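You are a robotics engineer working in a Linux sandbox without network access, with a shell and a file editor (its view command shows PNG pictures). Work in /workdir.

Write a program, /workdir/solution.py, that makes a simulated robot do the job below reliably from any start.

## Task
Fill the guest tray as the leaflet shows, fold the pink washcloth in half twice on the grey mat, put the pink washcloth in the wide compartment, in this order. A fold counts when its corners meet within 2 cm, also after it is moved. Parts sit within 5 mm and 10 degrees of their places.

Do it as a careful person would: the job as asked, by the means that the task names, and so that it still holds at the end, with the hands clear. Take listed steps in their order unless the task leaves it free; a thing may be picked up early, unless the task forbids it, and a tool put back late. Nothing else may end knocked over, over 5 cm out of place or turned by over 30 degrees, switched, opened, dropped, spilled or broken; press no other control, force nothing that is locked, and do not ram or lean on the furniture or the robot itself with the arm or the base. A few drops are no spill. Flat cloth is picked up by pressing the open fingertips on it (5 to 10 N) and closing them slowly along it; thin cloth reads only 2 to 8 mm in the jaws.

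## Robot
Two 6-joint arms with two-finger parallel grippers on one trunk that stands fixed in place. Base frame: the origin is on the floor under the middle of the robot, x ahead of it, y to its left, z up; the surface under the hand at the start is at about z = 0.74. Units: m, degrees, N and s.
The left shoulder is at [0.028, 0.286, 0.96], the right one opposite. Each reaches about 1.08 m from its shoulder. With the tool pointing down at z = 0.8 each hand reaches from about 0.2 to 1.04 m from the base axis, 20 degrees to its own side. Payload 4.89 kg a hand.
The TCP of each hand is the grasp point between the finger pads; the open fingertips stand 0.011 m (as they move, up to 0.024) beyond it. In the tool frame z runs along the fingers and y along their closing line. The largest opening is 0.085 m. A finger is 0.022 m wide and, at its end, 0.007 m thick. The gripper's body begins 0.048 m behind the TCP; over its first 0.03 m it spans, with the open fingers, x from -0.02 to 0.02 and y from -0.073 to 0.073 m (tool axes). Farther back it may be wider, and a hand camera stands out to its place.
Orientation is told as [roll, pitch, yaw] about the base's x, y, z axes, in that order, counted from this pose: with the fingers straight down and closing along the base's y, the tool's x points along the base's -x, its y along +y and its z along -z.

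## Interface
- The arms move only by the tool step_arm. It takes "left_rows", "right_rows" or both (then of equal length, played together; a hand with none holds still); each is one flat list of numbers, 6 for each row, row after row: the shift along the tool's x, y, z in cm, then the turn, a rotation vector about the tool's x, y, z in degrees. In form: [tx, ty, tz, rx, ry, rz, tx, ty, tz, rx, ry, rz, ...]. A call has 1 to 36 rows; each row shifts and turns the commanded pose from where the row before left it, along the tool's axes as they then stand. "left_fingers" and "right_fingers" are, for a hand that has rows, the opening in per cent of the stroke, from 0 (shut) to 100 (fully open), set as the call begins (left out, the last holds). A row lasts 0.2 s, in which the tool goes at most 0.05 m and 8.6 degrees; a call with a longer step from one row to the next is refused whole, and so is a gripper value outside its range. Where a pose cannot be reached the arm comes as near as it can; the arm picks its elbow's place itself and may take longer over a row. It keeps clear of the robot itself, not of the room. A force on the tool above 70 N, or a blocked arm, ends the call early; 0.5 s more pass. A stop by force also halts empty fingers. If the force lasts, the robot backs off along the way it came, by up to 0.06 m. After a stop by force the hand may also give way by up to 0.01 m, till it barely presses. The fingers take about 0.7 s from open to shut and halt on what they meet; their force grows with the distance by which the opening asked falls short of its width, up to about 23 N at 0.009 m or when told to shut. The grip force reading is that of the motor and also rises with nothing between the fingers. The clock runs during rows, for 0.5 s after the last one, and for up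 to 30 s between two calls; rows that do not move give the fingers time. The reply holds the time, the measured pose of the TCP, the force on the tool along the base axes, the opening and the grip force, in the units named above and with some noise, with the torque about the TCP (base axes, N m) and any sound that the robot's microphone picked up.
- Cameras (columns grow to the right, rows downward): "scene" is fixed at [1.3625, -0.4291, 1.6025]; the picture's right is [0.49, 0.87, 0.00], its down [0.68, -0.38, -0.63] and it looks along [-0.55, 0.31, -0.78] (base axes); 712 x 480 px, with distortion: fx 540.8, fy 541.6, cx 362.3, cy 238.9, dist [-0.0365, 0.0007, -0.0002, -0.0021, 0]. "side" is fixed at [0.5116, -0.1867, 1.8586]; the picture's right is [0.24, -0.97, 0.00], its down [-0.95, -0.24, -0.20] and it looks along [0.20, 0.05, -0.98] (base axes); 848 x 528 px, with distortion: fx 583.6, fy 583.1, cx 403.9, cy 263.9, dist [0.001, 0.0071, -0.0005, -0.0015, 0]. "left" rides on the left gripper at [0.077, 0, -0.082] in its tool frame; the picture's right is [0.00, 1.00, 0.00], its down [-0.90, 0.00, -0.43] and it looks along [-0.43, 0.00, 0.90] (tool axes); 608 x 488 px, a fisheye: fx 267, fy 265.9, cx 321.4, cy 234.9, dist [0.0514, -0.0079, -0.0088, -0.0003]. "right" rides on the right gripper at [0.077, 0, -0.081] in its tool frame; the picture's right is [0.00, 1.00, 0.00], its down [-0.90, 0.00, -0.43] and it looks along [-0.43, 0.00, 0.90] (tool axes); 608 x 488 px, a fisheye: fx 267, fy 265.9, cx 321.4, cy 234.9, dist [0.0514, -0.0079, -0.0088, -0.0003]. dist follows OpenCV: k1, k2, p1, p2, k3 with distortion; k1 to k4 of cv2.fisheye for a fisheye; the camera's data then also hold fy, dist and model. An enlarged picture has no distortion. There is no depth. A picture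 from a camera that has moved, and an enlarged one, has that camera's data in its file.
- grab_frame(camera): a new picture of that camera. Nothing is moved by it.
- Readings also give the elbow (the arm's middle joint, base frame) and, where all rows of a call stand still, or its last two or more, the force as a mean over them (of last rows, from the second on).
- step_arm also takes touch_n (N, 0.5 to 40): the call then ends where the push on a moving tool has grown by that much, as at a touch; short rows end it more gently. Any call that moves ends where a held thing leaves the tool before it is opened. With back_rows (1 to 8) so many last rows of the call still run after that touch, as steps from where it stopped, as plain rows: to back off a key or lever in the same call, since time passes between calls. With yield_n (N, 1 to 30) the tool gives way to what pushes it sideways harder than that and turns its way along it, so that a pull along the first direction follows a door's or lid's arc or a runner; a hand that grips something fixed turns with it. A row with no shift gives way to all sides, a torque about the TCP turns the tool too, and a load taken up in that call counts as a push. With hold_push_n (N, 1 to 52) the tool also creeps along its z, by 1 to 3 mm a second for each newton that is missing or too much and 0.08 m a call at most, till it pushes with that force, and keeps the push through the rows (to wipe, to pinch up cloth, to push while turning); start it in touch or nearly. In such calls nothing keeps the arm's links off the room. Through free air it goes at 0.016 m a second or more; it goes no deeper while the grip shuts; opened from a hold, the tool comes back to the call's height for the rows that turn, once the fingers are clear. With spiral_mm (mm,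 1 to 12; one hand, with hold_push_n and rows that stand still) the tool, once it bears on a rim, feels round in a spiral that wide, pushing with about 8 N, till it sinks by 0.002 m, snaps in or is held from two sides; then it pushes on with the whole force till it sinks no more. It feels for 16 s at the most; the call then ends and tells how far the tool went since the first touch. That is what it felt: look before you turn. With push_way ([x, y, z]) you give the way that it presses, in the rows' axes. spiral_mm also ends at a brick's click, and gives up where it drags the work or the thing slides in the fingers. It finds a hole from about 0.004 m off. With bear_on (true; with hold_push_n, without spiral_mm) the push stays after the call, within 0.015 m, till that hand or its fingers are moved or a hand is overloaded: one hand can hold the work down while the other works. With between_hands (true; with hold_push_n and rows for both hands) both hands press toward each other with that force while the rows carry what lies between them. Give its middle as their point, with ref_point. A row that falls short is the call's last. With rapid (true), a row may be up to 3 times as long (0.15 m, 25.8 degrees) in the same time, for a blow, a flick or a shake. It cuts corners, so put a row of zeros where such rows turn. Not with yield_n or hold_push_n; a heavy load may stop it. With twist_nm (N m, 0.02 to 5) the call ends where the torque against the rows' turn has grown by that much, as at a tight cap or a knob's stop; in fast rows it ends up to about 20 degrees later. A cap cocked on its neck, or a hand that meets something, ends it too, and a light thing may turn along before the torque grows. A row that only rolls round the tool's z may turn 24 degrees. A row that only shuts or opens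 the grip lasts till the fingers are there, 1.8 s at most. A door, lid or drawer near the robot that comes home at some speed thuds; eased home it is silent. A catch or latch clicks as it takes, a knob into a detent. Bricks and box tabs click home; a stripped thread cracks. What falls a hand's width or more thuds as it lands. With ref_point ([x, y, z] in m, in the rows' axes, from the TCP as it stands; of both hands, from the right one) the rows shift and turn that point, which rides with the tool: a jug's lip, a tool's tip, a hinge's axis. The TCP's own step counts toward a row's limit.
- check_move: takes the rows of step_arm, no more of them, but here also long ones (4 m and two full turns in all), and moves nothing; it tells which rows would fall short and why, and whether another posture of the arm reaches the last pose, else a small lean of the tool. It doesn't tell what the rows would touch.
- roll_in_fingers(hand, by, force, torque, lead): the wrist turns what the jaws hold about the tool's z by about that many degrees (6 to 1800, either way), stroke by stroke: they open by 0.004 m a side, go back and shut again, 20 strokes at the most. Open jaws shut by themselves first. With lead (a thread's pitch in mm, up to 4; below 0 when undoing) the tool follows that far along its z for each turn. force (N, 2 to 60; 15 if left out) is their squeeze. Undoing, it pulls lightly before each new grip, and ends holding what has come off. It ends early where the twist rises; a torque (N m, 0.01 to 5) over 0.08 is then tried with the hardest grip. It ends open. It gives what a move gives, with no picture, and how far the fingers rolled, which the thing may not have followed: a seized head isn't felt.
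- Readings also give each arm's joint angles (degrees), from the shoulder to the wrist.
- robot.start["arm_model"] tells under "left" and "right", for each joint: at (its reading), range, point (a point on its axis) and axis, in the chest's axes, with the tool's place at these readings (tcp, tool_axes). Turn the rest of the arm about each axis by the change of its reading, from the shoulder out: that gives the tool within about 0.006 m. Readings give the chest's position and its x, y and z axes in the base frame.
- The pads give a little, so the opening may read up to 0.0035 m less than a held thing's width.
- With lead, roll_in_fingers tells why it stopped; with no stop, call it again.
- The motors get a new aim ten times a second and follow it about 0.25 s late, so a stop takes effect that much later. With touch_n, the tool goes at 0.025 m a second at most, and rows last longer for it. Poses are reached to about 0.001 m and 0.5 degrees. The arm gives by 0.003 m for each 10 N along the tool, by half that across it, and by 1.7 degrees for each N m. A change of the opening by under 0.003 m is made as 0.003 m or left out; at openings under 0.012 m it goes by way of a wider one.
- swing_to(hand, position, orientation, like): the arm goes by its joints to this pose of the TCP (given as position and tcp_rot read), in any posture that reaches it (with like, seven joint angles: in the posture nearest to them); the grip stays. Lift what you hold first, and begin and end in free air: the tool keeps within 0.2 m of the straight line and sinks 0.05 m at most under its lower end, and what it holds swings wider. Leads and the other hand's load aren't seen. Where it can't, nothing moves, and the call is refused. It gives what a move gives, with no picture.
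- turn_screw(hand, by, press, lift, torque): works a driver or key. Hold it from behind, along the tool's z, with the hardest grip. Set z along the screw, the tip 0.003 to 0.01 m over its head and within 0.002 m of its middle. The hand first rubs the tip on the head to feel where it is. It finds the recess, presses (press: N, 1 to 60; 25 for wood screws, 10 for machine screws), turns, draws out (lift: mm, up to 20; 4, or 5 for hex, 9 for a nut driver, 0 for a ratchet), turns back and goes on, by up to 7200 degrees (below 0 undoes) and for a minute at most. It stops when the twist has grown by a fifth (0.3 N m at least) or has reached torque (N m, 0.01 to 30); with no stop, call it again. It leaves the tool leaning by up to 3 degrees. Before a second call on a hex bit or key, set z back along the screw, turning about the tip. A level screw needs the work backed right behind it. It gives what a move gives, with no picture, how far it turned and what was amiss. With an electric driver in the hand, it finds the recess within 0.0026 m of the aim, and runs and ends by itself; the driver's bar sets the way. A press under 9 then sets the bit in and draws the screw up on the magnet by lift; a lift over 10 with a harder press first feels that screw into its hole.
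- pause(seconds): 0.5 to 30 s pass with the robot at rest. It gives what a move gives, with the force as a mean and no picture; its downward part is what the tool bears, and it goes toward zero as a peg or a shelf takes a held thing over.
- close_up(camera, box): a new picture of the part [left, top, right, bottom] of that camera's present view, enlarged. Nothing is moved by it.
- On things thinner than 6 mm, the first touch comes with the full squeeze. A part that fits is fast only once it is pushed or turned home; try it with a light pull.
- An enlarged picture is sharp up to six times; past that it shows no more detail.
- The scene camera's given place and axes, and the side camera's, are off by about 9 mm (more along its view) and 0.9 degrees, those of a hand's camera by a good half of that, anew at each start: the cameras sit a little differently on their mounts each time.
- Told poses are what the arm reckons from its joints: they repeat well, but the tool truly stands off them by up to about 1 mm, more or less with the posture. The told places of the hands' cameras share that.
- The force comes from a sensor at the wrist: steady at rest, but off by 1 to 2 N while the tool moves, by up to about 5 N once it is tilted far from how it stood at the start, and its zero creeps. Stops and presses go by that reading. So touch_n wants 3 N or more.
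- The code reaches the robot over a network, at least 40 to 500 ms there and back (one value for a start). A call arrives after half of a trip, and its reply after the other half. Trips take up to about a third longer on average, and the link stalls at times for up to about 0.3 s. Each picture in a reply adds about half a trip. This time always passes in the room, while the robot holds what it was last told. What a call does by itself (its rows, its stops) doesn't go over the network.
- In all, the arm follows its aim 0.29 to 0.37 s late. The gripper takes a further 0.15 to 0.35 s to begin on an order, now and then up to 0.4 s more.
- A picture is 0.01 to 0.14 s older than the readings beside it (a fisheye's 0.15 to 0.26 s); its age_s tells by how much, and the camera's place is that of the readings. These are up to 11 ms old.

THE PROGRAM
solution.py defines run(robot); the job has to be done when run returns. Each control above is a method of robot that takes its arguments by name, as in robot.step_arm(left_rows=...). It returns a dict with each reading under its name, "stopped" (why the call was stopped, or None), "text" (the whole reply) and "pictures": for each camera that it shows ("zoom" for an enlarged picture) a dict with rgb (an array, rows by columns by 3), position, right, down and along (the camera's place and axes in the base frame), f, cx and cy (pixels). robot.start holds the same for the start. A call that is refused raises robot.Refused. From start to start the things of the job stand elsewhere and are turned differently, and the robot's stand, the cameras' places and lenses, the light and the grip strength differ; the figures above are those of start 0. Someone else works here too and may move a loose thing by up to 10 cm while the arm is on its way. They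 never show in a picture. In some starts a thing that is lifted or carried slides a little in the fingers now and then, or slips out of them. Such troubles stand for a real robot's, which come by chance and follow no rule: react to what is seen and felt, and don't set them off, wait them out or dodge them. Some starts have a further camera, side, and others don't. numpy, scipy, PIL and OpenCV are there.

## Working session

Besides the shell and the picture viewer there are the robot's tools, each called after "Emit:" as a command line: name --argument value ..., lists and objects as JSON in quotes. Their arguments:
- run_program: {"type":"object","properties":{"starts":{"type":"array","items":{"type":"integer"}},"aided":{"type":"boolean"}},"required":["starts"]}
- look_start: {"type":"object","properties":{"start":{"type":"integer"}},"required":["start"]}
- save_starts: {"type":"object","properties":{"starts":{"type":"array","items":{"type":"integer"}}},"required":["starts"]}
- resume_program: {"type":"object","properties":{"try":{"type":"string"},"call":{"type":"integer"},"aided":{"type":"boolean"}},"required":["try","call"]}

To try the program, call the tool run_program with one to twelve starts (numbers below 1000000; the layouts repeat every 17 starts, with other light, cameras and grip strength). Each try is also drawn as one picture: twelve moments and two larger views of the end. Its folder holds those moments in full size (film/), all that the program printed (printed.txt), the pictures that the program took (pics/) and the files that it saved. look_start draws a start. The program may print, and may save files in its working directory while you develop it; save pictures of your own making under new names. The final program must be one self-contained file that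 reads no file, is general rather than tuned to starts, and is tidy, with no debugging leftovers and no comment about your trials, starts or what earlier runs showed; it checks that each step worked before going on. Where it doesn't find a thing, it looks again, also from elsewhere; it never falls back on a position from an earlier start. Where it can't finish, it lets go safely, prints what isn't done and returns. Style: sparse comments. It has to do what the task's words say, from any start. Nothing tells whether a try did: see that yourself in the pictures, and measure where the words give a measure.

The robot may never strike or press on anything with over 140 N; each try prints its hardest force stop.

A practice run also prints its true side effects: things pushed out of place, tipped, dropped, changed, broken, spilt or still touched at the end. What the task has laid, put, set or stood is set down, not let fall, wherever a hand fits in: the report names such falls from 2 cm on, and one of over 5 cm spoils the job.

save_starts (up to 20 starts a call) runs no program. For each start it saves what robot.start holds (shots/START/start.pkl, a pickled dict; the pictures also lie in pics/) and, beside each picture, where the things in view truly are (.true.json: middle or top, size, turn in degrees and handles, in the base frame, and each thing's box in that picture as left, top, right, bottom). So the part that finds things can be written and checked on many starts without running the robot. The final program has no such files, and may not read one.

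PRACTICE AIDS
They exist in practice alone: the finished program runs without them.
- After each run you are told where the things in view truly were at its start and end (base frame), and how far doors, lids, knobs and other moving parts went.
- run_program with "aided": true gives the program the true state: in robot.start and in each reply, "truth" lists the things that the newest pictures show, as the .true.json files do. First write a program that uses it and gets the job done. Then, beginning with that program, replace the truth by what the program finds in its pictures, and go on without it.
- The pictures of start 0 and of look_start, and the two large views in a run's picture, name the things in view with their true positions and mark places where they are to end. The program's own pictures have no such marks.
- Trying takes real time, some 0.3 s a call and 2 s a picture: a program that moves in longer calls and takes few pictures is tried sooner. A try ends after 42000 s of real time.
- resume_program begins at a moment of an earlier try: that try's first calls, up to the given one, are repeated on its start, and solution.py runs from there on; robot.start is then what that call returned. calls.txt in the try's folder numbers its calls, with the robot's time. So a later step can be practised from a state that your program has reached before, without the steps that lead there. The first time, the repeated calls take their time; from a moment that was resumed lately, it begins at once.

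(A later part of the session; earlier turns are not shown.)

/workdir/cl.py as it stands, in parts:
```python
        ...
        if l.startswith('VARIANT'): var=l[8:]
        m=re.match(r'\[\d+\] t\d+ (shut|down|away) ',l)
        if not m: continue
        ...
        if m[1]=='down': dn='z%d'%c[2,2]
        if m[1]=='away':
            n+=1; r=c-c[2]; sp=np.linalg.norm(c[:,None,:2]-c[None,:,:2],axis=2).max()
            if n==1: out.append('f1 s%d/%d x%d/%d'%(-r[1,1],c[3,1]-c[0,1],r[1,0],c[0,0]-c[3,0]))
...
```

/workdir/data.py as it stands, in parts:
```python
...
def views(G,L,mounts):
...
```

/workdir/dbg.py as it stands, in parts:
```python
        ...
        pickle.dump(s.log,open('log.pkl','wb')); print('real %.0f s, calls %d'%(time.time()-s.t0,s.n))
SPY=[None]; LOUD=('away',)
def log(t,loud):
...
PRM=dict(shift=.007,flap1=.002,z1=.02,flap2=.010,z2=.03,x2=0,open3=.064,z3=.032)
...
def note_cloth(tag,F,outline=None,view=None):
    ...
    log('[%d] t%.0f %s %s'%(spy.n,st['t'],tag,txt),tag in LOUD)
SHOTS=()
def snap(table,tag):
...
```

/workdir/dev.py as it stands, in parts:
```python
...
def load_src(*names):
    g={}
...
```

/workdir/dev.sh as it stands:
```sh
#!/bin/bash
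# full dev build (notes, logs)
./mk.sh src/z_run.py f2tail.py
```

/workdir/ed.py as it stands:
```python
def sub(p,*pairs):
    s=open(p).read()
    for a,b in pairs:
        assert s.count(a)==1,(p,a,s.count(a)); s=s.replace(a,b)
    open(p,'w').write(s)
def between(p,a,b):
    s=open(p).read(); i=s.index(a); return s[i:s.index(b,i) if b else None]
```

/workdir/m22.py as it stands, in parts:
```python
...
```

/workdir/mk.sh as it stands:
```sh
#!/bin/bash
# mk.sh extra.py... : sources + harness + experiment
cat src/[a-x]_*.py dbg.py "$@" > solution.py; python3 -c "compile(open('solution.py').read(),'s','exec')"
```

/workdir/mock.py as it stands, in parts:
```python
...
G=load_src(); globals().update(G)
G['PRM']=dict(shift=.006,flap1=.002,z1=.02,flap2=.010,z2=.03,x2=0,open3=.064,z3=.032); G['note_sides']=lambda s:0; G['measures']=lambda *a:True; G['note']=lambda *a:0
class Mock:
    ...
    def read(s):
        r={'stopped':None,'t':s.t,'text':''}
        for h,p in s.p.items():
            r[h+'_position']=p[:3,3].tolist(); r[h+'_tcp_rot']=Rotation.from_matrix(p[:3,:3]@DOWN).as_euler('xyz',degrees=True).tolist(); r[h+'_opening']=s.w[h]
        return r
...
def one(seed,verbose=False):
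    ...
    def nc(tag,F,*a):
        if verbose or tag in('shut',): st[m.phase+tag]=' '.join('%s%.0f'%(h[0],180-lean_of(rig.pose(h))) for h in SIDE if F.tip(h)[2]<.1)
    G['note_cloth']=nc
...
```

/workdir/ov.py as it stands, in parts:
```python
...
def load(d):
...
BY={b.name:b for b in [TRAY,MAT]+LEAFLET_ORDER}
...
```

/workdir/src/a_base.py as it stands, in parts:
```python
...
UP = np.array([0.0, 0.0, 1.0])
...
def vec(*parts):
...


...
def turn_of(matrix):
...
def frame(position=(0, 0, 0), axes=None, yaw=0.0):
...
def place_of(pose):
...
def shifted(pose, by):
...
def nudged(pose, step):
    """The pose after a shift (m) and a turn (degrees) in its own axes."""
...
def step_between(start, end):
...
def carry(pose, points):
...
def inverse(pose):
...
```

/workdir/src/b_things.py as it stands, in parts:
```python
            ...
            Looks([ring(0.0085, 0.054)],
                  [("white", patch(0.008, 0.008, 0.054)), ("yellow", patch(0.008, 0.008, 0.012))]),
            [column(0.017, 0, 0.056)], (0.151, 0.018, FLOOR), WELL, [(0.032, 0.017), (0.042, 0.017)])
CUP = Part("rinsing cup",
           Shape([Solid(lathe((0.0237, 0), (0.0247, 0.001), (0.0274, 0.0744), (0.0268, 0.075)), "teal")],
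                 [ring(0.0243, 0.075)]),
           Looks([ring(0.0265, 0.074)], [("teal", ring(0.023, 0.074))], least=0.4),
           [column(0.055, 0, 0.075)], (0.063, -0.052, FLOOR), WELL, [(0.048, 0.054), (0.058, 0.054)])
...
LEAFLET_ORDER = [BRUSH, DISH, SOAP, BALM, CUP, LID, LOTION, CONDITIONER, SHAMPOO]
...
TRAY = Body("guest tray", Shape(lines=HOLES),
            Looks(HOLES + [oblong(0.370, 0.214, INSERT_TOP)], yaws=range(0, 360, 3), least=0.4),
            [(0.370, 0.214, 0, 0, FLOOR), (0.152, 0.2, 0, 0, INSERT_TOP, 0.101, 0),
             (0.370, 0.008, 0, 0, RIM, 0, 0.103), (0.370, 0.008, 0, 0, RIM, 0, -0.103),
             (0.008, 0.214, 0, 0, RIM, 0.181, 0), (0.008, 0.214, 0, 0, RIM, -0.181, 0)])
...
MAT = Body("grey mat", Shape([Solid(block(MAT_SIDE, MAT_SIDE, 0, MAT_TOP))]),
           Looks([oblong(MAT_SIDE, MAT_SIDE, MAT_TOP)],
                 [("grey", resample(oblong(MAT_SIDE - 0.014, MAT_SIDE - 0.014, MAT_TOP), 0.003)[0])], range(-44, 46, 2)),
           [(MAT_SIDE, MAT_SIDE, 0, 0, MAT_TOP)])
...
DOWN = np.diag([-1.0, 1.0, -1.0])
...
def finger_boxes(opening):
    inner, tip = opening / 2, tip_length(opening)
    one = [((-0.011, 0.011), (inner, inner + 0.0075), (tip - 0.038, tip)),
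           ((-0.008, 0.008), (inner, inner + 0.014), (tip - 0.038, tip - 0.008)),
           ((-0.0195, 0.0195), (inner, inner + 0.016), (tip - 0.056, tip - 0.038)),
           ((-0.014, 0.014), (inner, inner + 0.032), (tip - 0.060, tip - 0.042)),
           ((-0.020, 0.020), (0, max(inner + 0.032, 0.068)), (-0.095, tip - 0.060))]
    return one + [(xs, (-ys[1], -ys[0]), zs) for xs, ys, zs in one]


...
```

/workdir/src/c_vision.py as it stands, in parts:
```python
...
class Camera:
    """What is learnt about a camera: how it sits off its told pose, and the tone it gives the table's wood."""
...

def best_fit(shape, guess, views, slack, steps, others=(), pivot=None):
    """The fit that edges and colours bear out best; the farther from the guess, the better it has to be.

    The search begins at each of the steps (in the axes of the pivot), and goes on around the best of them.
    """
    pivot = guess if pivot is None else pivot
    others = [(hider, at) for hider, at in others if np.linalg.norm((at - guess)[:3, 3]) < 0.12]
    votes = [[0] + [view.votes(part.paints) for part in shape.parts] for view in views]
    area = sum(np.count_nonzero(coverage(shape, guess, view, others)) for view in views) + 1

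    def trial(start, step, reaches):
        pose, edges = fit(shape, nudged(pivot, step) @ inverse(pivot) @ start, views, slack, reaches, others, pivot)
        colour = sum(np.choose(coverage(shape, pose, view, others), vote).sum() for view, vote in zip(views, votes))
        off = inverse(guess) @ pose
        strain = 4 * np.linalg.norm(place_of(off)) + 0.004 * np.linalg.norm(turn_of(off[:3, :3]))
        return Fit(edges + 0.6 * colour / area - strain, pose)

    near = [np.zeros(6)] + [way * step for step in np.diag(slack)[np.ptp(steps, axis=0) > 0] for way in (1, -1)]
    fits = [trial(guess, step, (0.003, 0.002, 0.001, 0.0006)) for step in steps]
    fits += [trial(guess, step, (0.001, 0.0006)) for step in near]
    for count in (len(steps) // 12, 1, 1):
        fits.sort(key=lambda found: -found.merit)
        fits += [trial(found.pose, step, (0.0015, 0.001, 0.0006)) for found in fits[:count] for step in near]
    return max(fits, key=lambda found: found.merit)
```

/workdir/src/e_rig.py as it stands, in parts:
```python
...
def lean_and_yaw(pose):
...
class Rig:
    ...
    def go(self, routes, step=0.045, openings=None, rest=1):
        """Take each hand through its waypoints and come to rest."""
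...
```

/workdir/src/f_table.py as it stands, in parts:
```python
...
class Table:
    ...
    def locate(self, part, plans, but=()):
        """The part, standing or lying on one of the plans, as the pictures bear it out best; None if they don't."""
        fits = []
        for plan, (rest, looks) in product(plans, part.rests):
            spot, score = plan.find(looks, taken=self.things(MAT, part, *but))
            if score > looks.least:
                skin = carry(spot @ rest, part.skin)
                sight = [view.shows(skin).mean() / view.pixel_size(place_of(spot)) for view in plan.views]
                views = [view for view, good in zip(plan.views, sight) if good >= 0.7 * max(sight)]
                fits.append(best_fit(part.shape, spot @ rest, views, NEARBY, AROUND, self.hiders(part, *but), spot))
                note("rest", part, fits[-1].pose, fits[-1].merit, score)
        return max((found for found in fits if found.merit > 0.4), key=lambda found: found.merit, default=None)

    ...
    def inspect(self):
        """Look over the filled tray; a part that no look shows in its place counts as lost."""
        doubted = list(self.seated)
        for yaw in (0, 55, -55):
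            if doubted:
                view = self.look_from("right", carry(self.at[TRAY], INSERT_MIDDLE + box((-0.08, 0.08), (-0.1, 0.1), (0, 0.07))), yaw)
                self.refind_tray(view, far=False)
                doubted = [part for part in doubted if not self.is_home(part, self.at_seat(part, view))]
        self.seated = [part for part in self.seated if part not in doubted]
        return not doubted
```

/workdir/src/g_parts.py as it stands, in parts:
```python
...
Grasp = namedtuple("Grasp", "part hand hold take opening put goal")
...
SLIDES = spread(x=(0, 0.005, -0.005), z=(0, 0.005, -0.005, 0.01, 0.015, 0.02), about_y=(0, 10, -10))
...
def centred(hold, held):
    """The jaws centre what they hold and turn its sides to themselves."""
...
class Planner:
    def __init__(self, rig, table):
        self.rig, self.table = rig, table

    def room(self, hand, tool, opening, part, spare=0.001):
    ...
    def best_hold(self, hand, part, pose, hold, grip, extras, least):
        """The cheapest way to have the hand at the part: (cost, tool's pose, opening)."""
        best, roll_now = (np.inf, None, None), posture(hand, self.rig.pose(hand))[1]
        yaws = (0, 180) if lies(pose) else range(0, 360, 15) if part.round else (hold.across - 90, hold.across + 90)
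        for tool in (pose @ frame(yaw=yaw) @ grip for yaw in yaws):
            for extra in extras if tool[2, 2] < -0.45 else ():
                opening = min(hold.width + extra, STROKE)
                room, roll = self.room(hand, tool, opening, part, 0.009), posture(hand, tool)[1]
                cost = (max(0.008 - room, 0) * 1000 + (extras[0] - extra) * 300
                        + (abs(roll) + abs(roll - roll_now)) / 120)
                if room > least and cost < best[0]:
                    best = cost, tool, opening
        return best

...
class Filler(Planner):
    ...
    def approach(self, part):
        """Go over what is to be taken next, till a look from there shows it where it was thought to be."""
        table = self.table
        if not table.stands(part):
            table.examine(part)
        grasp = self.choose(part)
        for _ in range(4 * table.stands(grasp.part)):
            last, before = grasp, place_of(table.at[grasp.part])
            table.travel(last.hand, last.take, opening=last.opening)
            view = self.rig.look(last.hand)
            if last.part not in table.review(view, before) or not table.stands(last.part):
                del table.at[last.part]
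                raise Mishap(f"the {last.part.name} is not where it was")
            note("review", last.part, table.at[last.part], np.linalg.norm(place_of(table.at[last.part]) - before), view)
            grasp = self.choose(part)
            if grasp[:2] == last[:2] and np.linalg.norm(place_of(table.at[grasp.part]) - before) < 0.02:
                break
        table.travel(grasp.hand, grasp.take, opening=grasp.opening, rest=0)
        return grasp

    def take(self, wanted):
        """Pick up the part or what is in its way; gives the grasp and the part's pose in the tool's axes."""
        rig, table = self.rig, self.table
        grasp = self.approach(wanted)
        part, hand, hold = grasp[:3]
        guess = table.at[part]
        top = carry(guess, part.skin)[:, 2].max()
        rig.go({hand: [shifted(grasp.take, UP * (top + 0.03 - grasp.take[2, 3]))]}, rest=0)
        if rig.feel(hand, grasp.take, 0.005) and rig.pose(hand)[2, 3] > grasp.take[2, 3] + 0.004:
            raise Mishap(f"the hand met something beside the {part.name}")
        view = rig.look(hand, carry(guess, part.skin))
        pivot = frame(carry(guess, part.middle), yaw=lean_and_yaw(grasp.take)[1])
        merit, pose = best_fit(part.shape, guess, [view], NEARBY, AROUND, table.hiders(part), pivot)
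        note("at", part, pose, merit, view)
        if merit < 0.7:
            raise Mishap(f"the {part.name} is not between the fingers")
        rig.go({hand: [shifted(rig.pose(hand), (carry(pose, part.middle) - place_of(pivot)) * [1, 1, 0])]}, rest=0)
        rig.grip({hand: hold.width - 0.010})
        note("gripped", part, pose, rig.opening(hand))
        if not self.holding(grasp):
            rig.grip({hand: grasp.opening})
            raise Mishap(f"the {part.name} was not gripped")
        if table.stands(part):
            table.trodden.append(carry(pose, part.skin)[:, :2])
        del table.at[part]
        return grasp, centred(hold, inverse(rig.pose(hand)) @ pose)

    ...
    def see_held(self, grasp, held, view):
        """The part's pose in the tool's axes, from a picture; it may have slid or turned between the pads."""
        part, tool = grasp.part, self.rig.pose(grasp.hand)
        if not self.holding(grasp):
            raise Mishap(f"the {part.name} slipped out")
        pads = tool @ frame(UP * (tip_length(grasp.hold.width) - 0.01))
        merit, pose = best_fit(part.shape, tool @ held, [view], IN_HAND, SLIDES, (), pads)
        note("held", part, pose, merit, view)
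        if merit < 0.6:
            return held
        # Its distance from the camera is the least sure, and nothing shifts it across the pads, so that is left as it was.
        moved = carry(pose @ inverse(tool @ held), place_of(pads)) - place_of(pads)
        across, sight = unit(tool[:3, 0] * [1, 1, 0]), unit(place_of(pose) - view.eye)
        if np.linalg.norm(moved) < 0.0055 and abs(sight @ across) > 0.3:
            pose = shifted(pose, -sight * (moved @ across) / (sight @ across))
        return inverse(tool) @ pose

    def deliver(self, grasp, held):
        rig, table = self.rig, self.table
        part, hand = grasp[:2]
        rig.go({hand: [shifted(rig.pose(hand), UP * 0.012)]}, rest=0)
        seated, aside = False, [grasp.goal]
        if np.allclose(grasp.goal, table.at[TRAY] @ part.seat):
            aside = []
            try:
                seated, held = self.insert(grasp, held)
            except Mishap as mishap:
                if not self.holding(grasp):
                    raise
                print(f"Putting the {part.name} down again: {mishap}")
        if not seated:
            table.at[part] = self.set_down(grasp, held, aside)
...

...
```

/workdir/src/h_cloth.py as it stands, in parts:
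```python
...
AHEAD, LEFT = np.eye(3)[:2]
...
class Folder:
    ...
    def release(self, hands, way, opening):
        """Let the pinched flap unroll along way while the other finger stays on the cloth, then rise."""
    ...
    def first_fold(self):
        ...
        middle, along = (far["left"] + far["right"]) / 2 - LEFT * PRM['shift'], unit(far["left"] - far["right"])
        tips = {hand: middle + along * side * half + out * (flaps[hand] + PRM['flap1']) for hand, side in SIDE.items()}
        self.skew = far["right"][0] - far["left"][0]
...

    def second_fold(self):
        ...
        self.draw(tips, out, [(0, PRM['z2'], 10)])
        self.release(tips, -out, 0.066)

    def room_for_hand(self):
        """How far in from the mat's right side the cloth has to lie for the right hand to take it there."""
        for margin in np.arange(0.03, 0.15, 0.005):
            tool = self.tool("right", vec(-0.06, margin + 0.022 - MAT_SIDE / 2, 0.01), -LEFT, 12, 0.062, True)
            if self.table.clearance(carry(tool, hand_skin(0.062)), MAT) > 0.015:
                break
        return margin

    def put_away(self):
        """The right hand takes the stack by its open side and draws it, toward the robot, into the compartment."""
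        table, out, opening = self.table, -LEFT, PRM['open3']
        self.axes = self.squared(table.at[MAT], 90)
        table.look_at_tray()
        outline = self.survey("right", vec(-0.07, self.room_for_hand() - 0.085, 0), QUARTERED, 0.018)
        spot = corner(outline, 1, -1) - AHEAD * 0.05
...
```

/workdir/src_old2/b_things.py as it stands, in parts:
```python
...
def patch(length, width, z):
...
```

View /workdir/v/s.png

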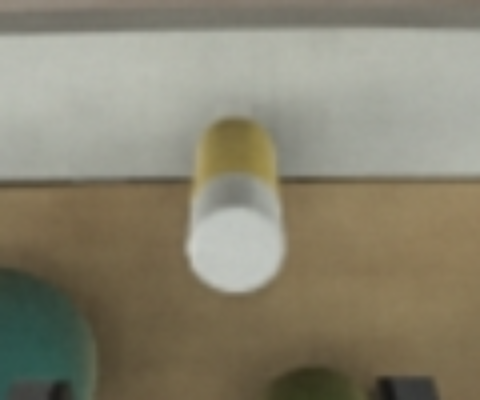

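```bash
cd /workdir && rm -rf src_old1 && cp -r src src_old4 && python3 - <<'E'
from ed import *
sub('src/b_things.py',('("yellow", patch(0.008, 0.008, 0.012))','("yellow", patch(0.008, 0.008, 0.002))'),
('''           ((-0.020, 0.020), (0, max(inner + 0.032, 0.068)), (-0.095, tip - 0.060))]''',
'''           ((-0.020, 0.020), (inner, max(inner + 0.032, 0.068)), (-0.095, tip - 0.060)),
           ((-0.020, 0.020), (0, 0.045), (-0.095, -0.046))]'''))
sub('src/f_table.py',("            if score > looks.least:\n","            if score > looks.least or np.linalg.norm((spot - self.at.get(part, frame()))[:3, 3]) < 0.005:\n"),
("        doubted = list(self.seated)\n","        doubted = [part for part in self.seated if part is not CUP]\n"),
('"""Look over the filled tray; a part that no look shows in its place counts as lost."""','"""Look over the filled tray; a part that no look shows in its place counts as lost. The lid answers for the cup."""'))
sub('src/g_parts.py',("        self.rig, self.table = rig, table\n","        self.rig, self.table, self.tried = rig, table, []\n"),
('''                        + (abs(roll) + abs(roll - roll_now)) / 120)
''','''                        + (abs(roll) + abs(roll - roll_now)) / 120
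                        + 2 * sum(np.abs((tool - old) * [1, 1, 1, 20]).max() < 0.5 for old in self.tried))
'''),
('"""The cheapest way to have the hand at the part: (cost, tool\'s pose, opening)."""','"""The cheapest way to have the hand at the part, one not tried before if may be: (cost, pose, opening)."""'),
('''                del table.at[last.part]
''','''                del table.at[last.part]
                self.tried.append(last.take)
'''),
('''        part, hand, hold = grasp[:3]
        guess = table.at[part]
''','''        part, hand, hold = grasp[:3]
        self.tried.append(grasp.take)
        guess = table.at[part]
'''))
sub('src/c_vision.py',("def best_fit(shape, guess, views, slack, steps, others=(), pivot=None):","def best_fit(shape, guess, views, slack, steps, others=(), pivot=None, trust=0.0):"),
('''        strain = 4 * np.linalg.norm(place_of(off)) + 0.004 * np.linalg.norm(turn_of(off[:3, :3]))
''','''        shift, angle = np.linalg.norm(place_of(off)), np.linalg.norm(turn_of(off[:3, :3]))
        strain = 4 * shift + 0.004 * angle + trust * min(shift / 0.004, 1) ** 2
'''))
sub('src/g_parts.py',("IN_HAND, SLIDES, (), pads)","IN_HAND, SLIDES, (), pads, PRM['trust'])"))
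E
python3 m22.py; cat > m23.py <<'E'
# replay see_held chains: m23.py half trust [srcdir]
import sys; arg=sys.argv[1:]; sys.argv=['']
from ov import *
import glob
G=load_src(*'abcdefg'); globals().update(G); BY={b.name:b for b in [TRAY,MAT]+LEAFLET_ORDER}; G['PRM']=dict(trust=float(arg[1])); mer=[0]
G['note']=lambda tag,part,pose,merit,v:mer.__setitem__(0,merit)
class R:
    def pose(s,h): return frame(s.st[h+'_position'],Rotation.from_euler('xyz',s.st[h+'_tcp_rot'],degrees=True).as_matrix()@DOWN)
    def opening(s,h): return s.st[h+'_opening']
out=[]
for d in sorted(glob.glob('runs/028*'))[int(arg[0])::2]:
    L=load(d); r=R(); F=Filler(r,None)
    for i,l in enumerate(L):
        if 'over' not in l: continue
        n,p=l['over'][0]; tag=l['tag'].split(); r.st=l['st']; h=l['cam']
        if 'at' in tag: part=BY[n]; at=p; tool=r.pose(h); k=0
        if 'held' in tag and BY[n] is part and k<2 and (len(arg)<3 or part.name.split()[-1] in arg[2]):
            if k==0:
                hold=min(part.holds,key=lambda x:abs(x.width-r.opening(h))); lat=inverse(tool)@at
                old=inverse(r.pose(h))@p; mid=carry(at,part.middle); prev=[q for j in range(i) for m,q in L[j].get('over',[]) if m==n and 'review' in L[j]['tag']][-1]
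                held=centred(hold,inverse(shifted(tool,(mid-carry(prev,part.middle))*[1,1,0]))@at); g=Grasp(part,h,hold,None,0,None,None); dead=held
            c=Camera(); c.mount=l['mount'].copy(); c.wood=l['wood']; v=views(G,[l],{h:c})[0]
            held=F.see_held(g,held,v); k+=1
            t={t['name'].replace('travel ',''):t for t in l['truth']}.get(n)
            if t and k==2:
                e=lambda H:(carry(r.pose(h)@H,UP*t['size'][2]/2)-t['centre'])@frame(yaw=lean_and_yaw(r.pose(h))[1])[:3,:3]*1e3
                out.append((d[-2:],n,e(held),e(dead),e(inverse(r.pose(h))@p),mer[0]))
pickle.dump(out,open('m23_%s.pkl'%arg[0],'wb'))
E
cat > m24.py <<'E'
import pickle,numpy as np
O=pickle.load(open('m23_0.pkl','rb'))+pickle.load(open('m23_1.pkl','rb')); np.set_printoptions(precision=1,suppress=True)
for n in dict.fromkeys(o[1] for o in O):
    E=np.array([o[2:5] for o in O if o[1]==n]); print('%-18s n%d rms new'%(n,len(E)),np.sqrt((E[:,0]**2).mean(0)),'dead',np.sqrt((E[:,1]**2).mean(0)),'run',np.sqrt((E[:,2]**2).mean(0)),'bias',E[:,0].mean(0))
for o in O:
    if np.abs(o[2][:2]).max()>1.8 or abs(o[2][2])>3: print(o[0],o[1],o[2],o[3],'%.2f'%o[5])
E
time (python3 m23.py 0 0.1 & python3 m23.py 1 0.1; wait); python3 m24.py
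```

```text
(array([[ 1.   ,  0.   ,  0.   ,  0.63 ],
       [ 0.   ,  1.   ,  0.   , -0.084],
       [ 0.   ,  0.   ,  1.   ,  0.74 ],
       [ 0.   ,  0.   ,  0.   ,  1.   ]]), np.float32(0.21046512))
white [ 0.37 -0.14  0.21] 1.0 ((0.3, -0.14, 0.22), (0.25, 0.06, 0.07))
yellow [-0.15 -0.03 -0.18] 0.1202526983206695 ((-0.2, 0.03, -0.62), (0.35, 0.08, 0.2))
nail brush         n12 rms new [0.6 0.5 1.1] dead [0.6 0.3 0.9] run [1.9 0.5 1. ] bias [-0.2 -0.  -0.2]
soap dish          n14 rms new [0.9 0.7 1.3] dead [0.9 0.4 0.7] run [0.9 0.9 1.9] bias [-0.2 -0.2 -0.3]
guest soap         n12 rms new [0.7 0.6 1.3] dead [0.7 0.4 2.1] run [0.6 0.6 1. ] bias [ 0.3 -0.1 -1. ]
lip balm           n12 rms new [0.7 0.5 1.3] dead [0.6 0.4 0.7] run [0.4 0.5 1. ] bias [-0.5  0.2 -0. ]
rinsing cup        n11 rms new [0.8 0.5 0.8] dead [0.9 0.5 0.7] run [0.6 0.5 0.7] bias [-0.3  0.1  0.2]
cup lid            n11 rms new [1.  0.5 1.3] dead [1.9 0.4 1.7] run [0.7 0.5 0.9] bias [-0.   0.  -0.4]
lotion bottle      n12 rms new [0.7 0.7 1.4] dead [0.7 0.5 0.8] run [0.7 0.7 0.6] bias [-0.1  0.3 -0.4]
conditioner bottle n11 rms new [0.9 0.4 0.8] dead [1.  0.3 1.4] run [0.9 0.5 0.8] bias [-0.6 -0.1  0.3]
shampoo bottle     n13 rms new [0.7 0.6 0.9] dead [0.8 0.5 0.9] run [0.6 0.6 1.1] bias [-0.5  0.1 -0.3]
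53 soap dish [ 1.   0.8 -3.6] [ 1.   0.3 -1.6] 1.34
53 guest soap [ 0.   1.2 -3.2] [ 0.1  0.9 -2.5] 1.57
53 conditioner bottle [-2.  -0.4  0.1] [-2.1 -0.4 -1.1] 1.42
56 soap dish [-1.9  0.2  1.6] [-1.8  0.9 -0.2] 1.30
56 cup lid [ 2.1  0.9 -2.8] [ 2.2  0.8 -2.2] 1.47
75 lip balm [-0.7 -0.4  3.1] [-0.5 -0.1  1.2] 1.30
real	2m41.576s
user	5m1.896s
sys	0m0.649s
```

```bash
cd /workdir && python3 - <<'E'
from ed import *
sub('src/g_parts.py',(between('src/g_parts.py',"        # Its distance from the camera is the least sure","    def deliver"),
'''        step = step_between(held, inverse(tool) @ pose)
        slid = np.linalg.norm(step[:3]) > 0.004 or np.linalg.norm(step[3:]) > 4
        return nudged(held, step * (1 if slid else 0.4))

'''))
E
time (python3 m23.py 0 0.1 "dish brush balm lid" & python3 m23.py 1 0.1 "dish brush balm lid"; wait); python3 m24.py
```

```text
nail brush         n12 rms new [0.5 0.5 0.6] dead [0.6 0.3 0.9] run [1.9 0.5 1. ] bias [-0.3 -0.   0.1]
soap dish          n14 rms new [0.6 0.5 0.8] dead [0.9 0.4 0.7] run [0.9 0.9 1.9] bias [-0.1 -0.2 -0.5]
lip balm           n12 rms new [0.5 0.4 0.8] dead [0.6 0.4 0.7] run [0.4 0.5 1. ] bias [-0.3  0.2 -0.3]
cup lid            n11 rms new [0.7 0.4 0.7] dead [1.9 0.4 1.7] run [0.7 0.5 0.9] bias [-0.5 -0.   0. ]
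real	1m11.092s
user	2m15.951s
sys	0m0.554s
```

```bash
cd /workdir && python3 - <<'E'
from ed import *
sub('src/g_parts.py',("PRM['trust']","0.1"))
sub('src/c_vision.py',('''the farther from the guess, the better it has to be.

    The search begins at each of the steps (in the axes of the pivot), and goes on around the best of them.
''','''the farther from the guess, the better it has to be.

    The search begins at each of the steps (in the axes of the pivot), and goes on around the best of them.
    trust is the head start in merit that the guess has over any other place.
'''))
sub('src/h_cloth.py',("out * (flaps[hand] + PRM['flap1']) for hand","out * (flaps[hand] + PRM['flap1'] + PRM['side1'] * side) for hand"),
('''        self.release(tips, -out, 0.066)
''','''        self.release(tips, -out, 0.066)
        self.pat("left", vec(far_right[0] - 0.065, far_right[1] + PRM['pat'], 0))

    def pat(self, hand, flush):
        """Push the stack's right side to a point with the sides of the open fingers, which evens up its layers."""
        def tool(back, height):
            tip = flush - LEFT * (0.011 + back)
            slant = abs(self.tool(hand, tip + UP * height, -AHEAD, 0, 0.066, True)[2, 0])
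            return self.tool(hand, tip + UP * (height + 0.011 * slant), -AHEAD, 0, 0.066, True)

        self.rig.go({hand: [tool(0.04, 0.11), tool(0.04, 0.006)]}, 0.03, rest=0)
        self.rig.go({hand: [tool(0, 0.006)]}, 0.005)
        note_cloth("pushed", self)
        self.rig.go({hand: [tool(0.012, 0.006), tool(0.012, 0.1)]}, 0.03)
        note_cloth("pat", self)
'''))
sub('dbg.py',("flap1=.002,z1=.02,flap2=.010,z2=.03,x2=0,","flap1=.003,side1=.002,z1=.02,flap2=0,pat=.006,z2=.03,x2=-.003,"),("LOUD=('away',)","LOUD=()"),("SHOTS=()","SHOTS=('pushed',)"))
sub('mock.py',("G['PRM']=dict(","G['PRM']=dict(side1=.002,pat=.006,"),("tag in('shut',)","tag in('shut','pushed')"))
sub('cl.py',("(shut|down|away)","(shut|down|away|pat)"),("        if m[1]=='away':\n            n+=1;","        if m[1] in('away','pat'):\n            n+=m[1]=='away';"))
E
(python3 mock.py "[0,2,9,12]" > a.txt 2>&1 & python3 mock.py "[6,7,13,15]" > b.txt 2>&1; wait); cat a.txt b.txt | cut -c1-250; ./dev.sh
```

```text
0 t 278 399 n 180 margin 0.030 {'fold1shut': 'l4 r4', 'fold2shut': 'l8', 'fold2pushed': 'l0', 'awayshut': 'r12'} {'away right near': -0.008}
2 t 254 376 n 167 margin 0.030 {'fold1shut': 'l4 r4', 'fold2shut': 'l8', 'fold2pushed': 'l3', 'awayshut': 'r12'} {'away right near': -0.008}
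9 t 256 377 n 167 margin 0.030 {'fold1shut': 'l4 r4', 'fold2shut': 'l8', 'fold2pushed': 'l0', 'awayshut': 'r12'} {'away right near': -0.008}
12 t 244 365 n 167 margin 0.030 {'fold1shut': 'l4 r4', 'fold2shut': 'l8', 'fold2pushed': 'l0', 'awayshut': 'r13'} {'away right near': -0.008}
6 t 256 378 n 167 margin 0.035 {'fold1shut': 'l4 r4', 'fold2shut': 'l8', 'fold2pushed': 'l0', 'awayshut': 'r12'} {'fold2 left near': -0.004, 'away right near': -0.008}
7 t 279 400 n 180 margin 0.030 {'fold1shut': 'l4 r4', 'fold2shut': 'l8', 'fold2pushed': 'l0', 'awayshut': 'r12'} {'away right near': -0.008}
13 t 245 367 n 167 margin 0.030 {'fold1shut': 'l4 r4', 'fold2shut': 'l8', 'fold2pushed': 'l0', 'awayshut': 'r12'} {'fold2 left near': -0.012, 'away right near': -0.008}
15 t 285 409 n 182 margin 0.030 {'fold1shut': 'l4 r6', 'fold2shut': 'l8', 'fold2pushed': 'l0', 'awayshut': 'r21'} {'away right near': -0.008}
```

```bash
cd /workdir && ls && cat dev.sh && wc -l src/*.py dbg.py f2tail.py solution.py && cat dbg.py && cat f2tail.py
```

```text
a.txt
b.txt
bench.pkl
bench.py
c1.py
c2.py
c3.py
c4.py
c5.py
c6.py
c7.py
c8.py
cal.pkl
cal2.pkl
cal7.npy
cal7b.npy
cal7c.npy
cam0.py
cl.py
cl2.py
cl3.py
clib.py
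data.py
dbg.py
dev.py
dev.sh
e1.py
e2.py
e3.py
e4.py
e5.py
ed.py
f1.py
f2tail.py
f3.py
last.sh
lib0.py
m1.py
m10.py
m10_0.pkl
m10_1.pkl
m11.py
m12.py
m13.py
m14.py
m15.py
m16.py
m17.py
m18.py
m19.py
m2.py
m20.py
m21.py
m22.py
m23.py
m23_0.pkl
m23_1.pkl
m24.py
m3.py
m4.py
m5.py
m6.py
m7.py
m7_0.pkl
m7_1.pkl
m8.py
m9.py
mk.sh
mock.py
mock2.py
mont.py
ov.py
paint.pkl
pics
rep.py
runs
sheet.py
shots
solution.py
src
src_old2
src_old3
src_old4
start0
t1.py
t10.py
t11.py
t12.py
t13.py
t2.py
t3.py
t4.py
t5.py
t6.py
t7.py
t8.py
t9.py
tr.py
v
v1.py
x1.py
x2.py
x3.py
x4.py
x5.py
xlib.py
#!/bin/bash
# full dev build (notes, logs)
./mk.sh src/z_run.py f2tail.py
   181 src/a_base.py
   230 src/b_things.py
   194 src/c_vision.py
    58 src/d_finding.py
   132 src/e_rig.py
   316 src/f_table.py
   314 src/g_parts.py
   239 src/h_cloth.py
    32 src/z_run.py
    77 dbg.py
     9 f2tail.py
  1782 solution.py
  3564 total


# ---- development harness
import pickle, time
class Spy:
    def __init__(s,robot):
        s.r=robot; s.start=robot.start; s.Refused=robot.Refused; s.log=[]; s.st=robot.start; s.truth={}; s.tag=''; s.n=0; s.t0=time.time(); s.note(robot.start)
    def note(s,r):
        for t in r.get('truth') or []: s.truth[t['name'].replace('travel ','')]=t
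    def __getattr__(s,name):
        def f(**kw):
            r=getattr(s.r,name)(**kw); s.note(r); s.n+=1
            if 't' in r: s.st=r
            if r.get('stopped'): log('   [%d] stopped: %s'%(s.n,r['stopped'][:150]),'as much as was asked' not in r['stopped'] and 'sank' not in r['stopped'])
            for p in (r.get('pictures') or {}).values():
                s.log.append(dict(cam=kw.get('camera'),tag=s.tag,n=s.n,pic=p,st={k:v for k,v in s.st.items() if k not in('pictures','text','truth','arm_model')},truth=r.get('truth')))
            return r
        return f
    def tpose(s,name):
        t=s.truth[name]
        if 'top' in t: return frame(t['top'][:2]+[TABLE_Z],yaw=t['yaw'])
        return frame(t['centre'][:2]+[t['foot_top_z'][0]],yaw=t['yaw'])
    def aim(s,cam,pt,half,tag=''):
        c=s.cams[cam] if hasattr(s,'cams') and 'cams' in s.__dict__ else s.start['pictures'][cam]
        d=np.array(pt)-c['position']; z=d@c['along']; u=c['cx']+c['f']*(d@c['right'])/z; v=c['cy']+c['f']*(d@c['down'])/z
        w=c['f']*half/z; H,W=c['rgb'].shape[:2]; s.tag=tag
        return s.close_up(camera=cam,box=[int(x) for x in (max(0,u-w*W/H),max(0,v-w),min(W,u+w*W/H),min(H,v+w))])
    def save(s):
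        pickle.dump(s.log,open('log.pkl','wb')); print('real %.0f s, calls %d'%(time.time()-s.t0,s.n))
SPY=[None]; LOUD=()
def log(t,loud):
    open('notes.txt','a').write(t+'\n')
    if loud: print(t.split(' l(')[0].split(' r(')[0])
def note(tag,body,pose,value,extra=None):
    spy=SPY[0]; t=spy.truth.get(body.name); txt=''
    if t and isinstance(extra,View) and 'centre' in t:
        mid=carry(pose,UP*t['size'][2]/2); e=(mid-np.array(t['centre']))*1e3
        txt='err %4.1f %4.1f %4.1f'%tuple(e)
        if not getattr(body,'round',False): txt+=' yaw %.1f'%wrap(yaw_of(pose)-t['yaw'],180)
        txt+=' lean %.1f/%s z %s'%(lean_of(pose),t['tilt'],t['foot_top_z'][0])
    if isinstance(extra,View):
        l=spy.log[-1]; l['tag']+=' '+tag; l.setdefault('over',[]).append((body.name,pose)); l['mount']=extra.camera.mount.copy(); l['wood']=extra.camera.wood
    odd=tag in('spiral','slid','examined','moved') or (tag in('at','held','seated') and value<.8) or (tag=='review' and value>.015)
    if tag=='rest': txt='score %.2f lean %d'%(extra,lean_of(pose))
    elif isinstance(extra,View) and t and 'centre' in t and tag=='held' and np.abs(e).max()>4: odd=1
    log('[%d] t%.0f %s %s %.3f %s'%(spy.n,spy.st['t'],body.name.split()[0 if 'bottle' in body.name else 1][:5],tag,value,txt),odd)
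PRM=dict(shift=.007,flap1=.003,side1=.002,z1=.02,flap2=0,pat=.006,z2=.03,x2=-.003,open3=.064,z3=.032)
def note_sides(s): log('   sides %s'%(s*1e3).round().astype(int).ravel().tolist(),0)
def note_cloth(tag,F,outline=None,view=None):
    spy=SPY[0]; t=spy.truth.get('pink washcloth'); txt=''; st=spy.st
    if t:
        c=np.array(t['own_corners']); c=carry(inverse(F.axes),c); d=np.linalg.norm(c[:,None,:2]-c[None,:,:2],axis=2).max()
        txt=' '.join('(%d %d %d)'%tuple(x) for x in (c*1000).round())+' top %d'%((t['top_z']-.74)*1e3)+(' SPREAD %d'%(d*1e3) if d<.1 else '')
    if outline is not None:
        txt+=' est '+' '.join('(%d %d)'%tuple((p*1e3).round()[:2]) for p in (outline if len(outline)==1 else [corner(outline,*k) for k in ((-1,1),(-1,-1),(1,-1),(1,1))]))
        l=spy.log[-1]; l['tag']+=' '+tag; l['outline']=outline; l['axes']=F.axes; l['mount']=view.camera.mount.copy(); l['wood']=view.camera.wood
    else:
        for h in SIDE:
            p=F.tip(h)
            if p[2]<.26: txt+=' %s(%d %d %d) w%.1f F%s'%(h[0],*(p*1e3).round(),st[h+'_opening']*1e3,np.round(st[h+'_wrist_force']).astype(int).tolist())
        if tag in SHOTS and t: spy.aim('scene',np.array(t['centre'])+[0,0,.01],.12,tag)
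    log('[%d] t%.0f %s %s'%(spy.n,st['t'],tag,txt),tag in LOUD)
SHOTS=('pushed',)
def snap(table,tag):
    spy=SPY[0]
    s=dict(n=spy.n,cams={h:(c.mount.tolist(),[float(x) for x in c.wood]) for h,c in table.rig.cameras.items()},at={b.name:p.tolist() for b,p in table.at.items()},seated=[b.name for b in table.seated],trodden=[t[::9].tolist() for t in table.trodden])
    open('state_%s.py'%tag,'w').write('\nSTATE=%r\n'%s); log('STATE %s call %d'%(tag,spy.n),0)
def restore(robot):
    spy=SPY[0]=Spy(robot); pics={}
    for c in ('scene','left','right'):
        r=robot.grab_frame(camera=c); spy.note(r); pics[c]=r['pictures'][c]
    spy.n=STATE['n']+3; spy.start=dict(robot.start); spy.start['pictures']=pics
    rig=Rig(spy); table=Table(rig); by={b.name:b for b in [TRAY,MAT]+LEAFLET_ORDER}
    for h,(m,w) in STATE['cams'].items(): rig.cameras[h].mount[:]=m; rig.cameras[h].wood=np.array(w,np.float32)
    table.at={by[n]:np.array(p) for n,p in STATE['at'].items()}; table.seated=[by[n] for n in STATE['seated']]; table.trodden=[np.array(t) for t in STATE.get('trodden',[])]
    return spy,rig,table
def note_found(f): pass

real_run=run
def note_step(table,name):
    spy=SPY[0]; snap(table,{'find':'survey','fill':'filled','put':'away'}.get(name.split()[0],'fold1' if 'once' in name else 'fold2'))
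    if 'find' in name and len(table.at)<11: print('survey misses',[b.name for b in LEAFLET_ORDER if b not in table.at])
def run(robot):
    spy=SPY[0]=Spy(robot)
    try: real_run(spy)
    finally: spy.save()
```

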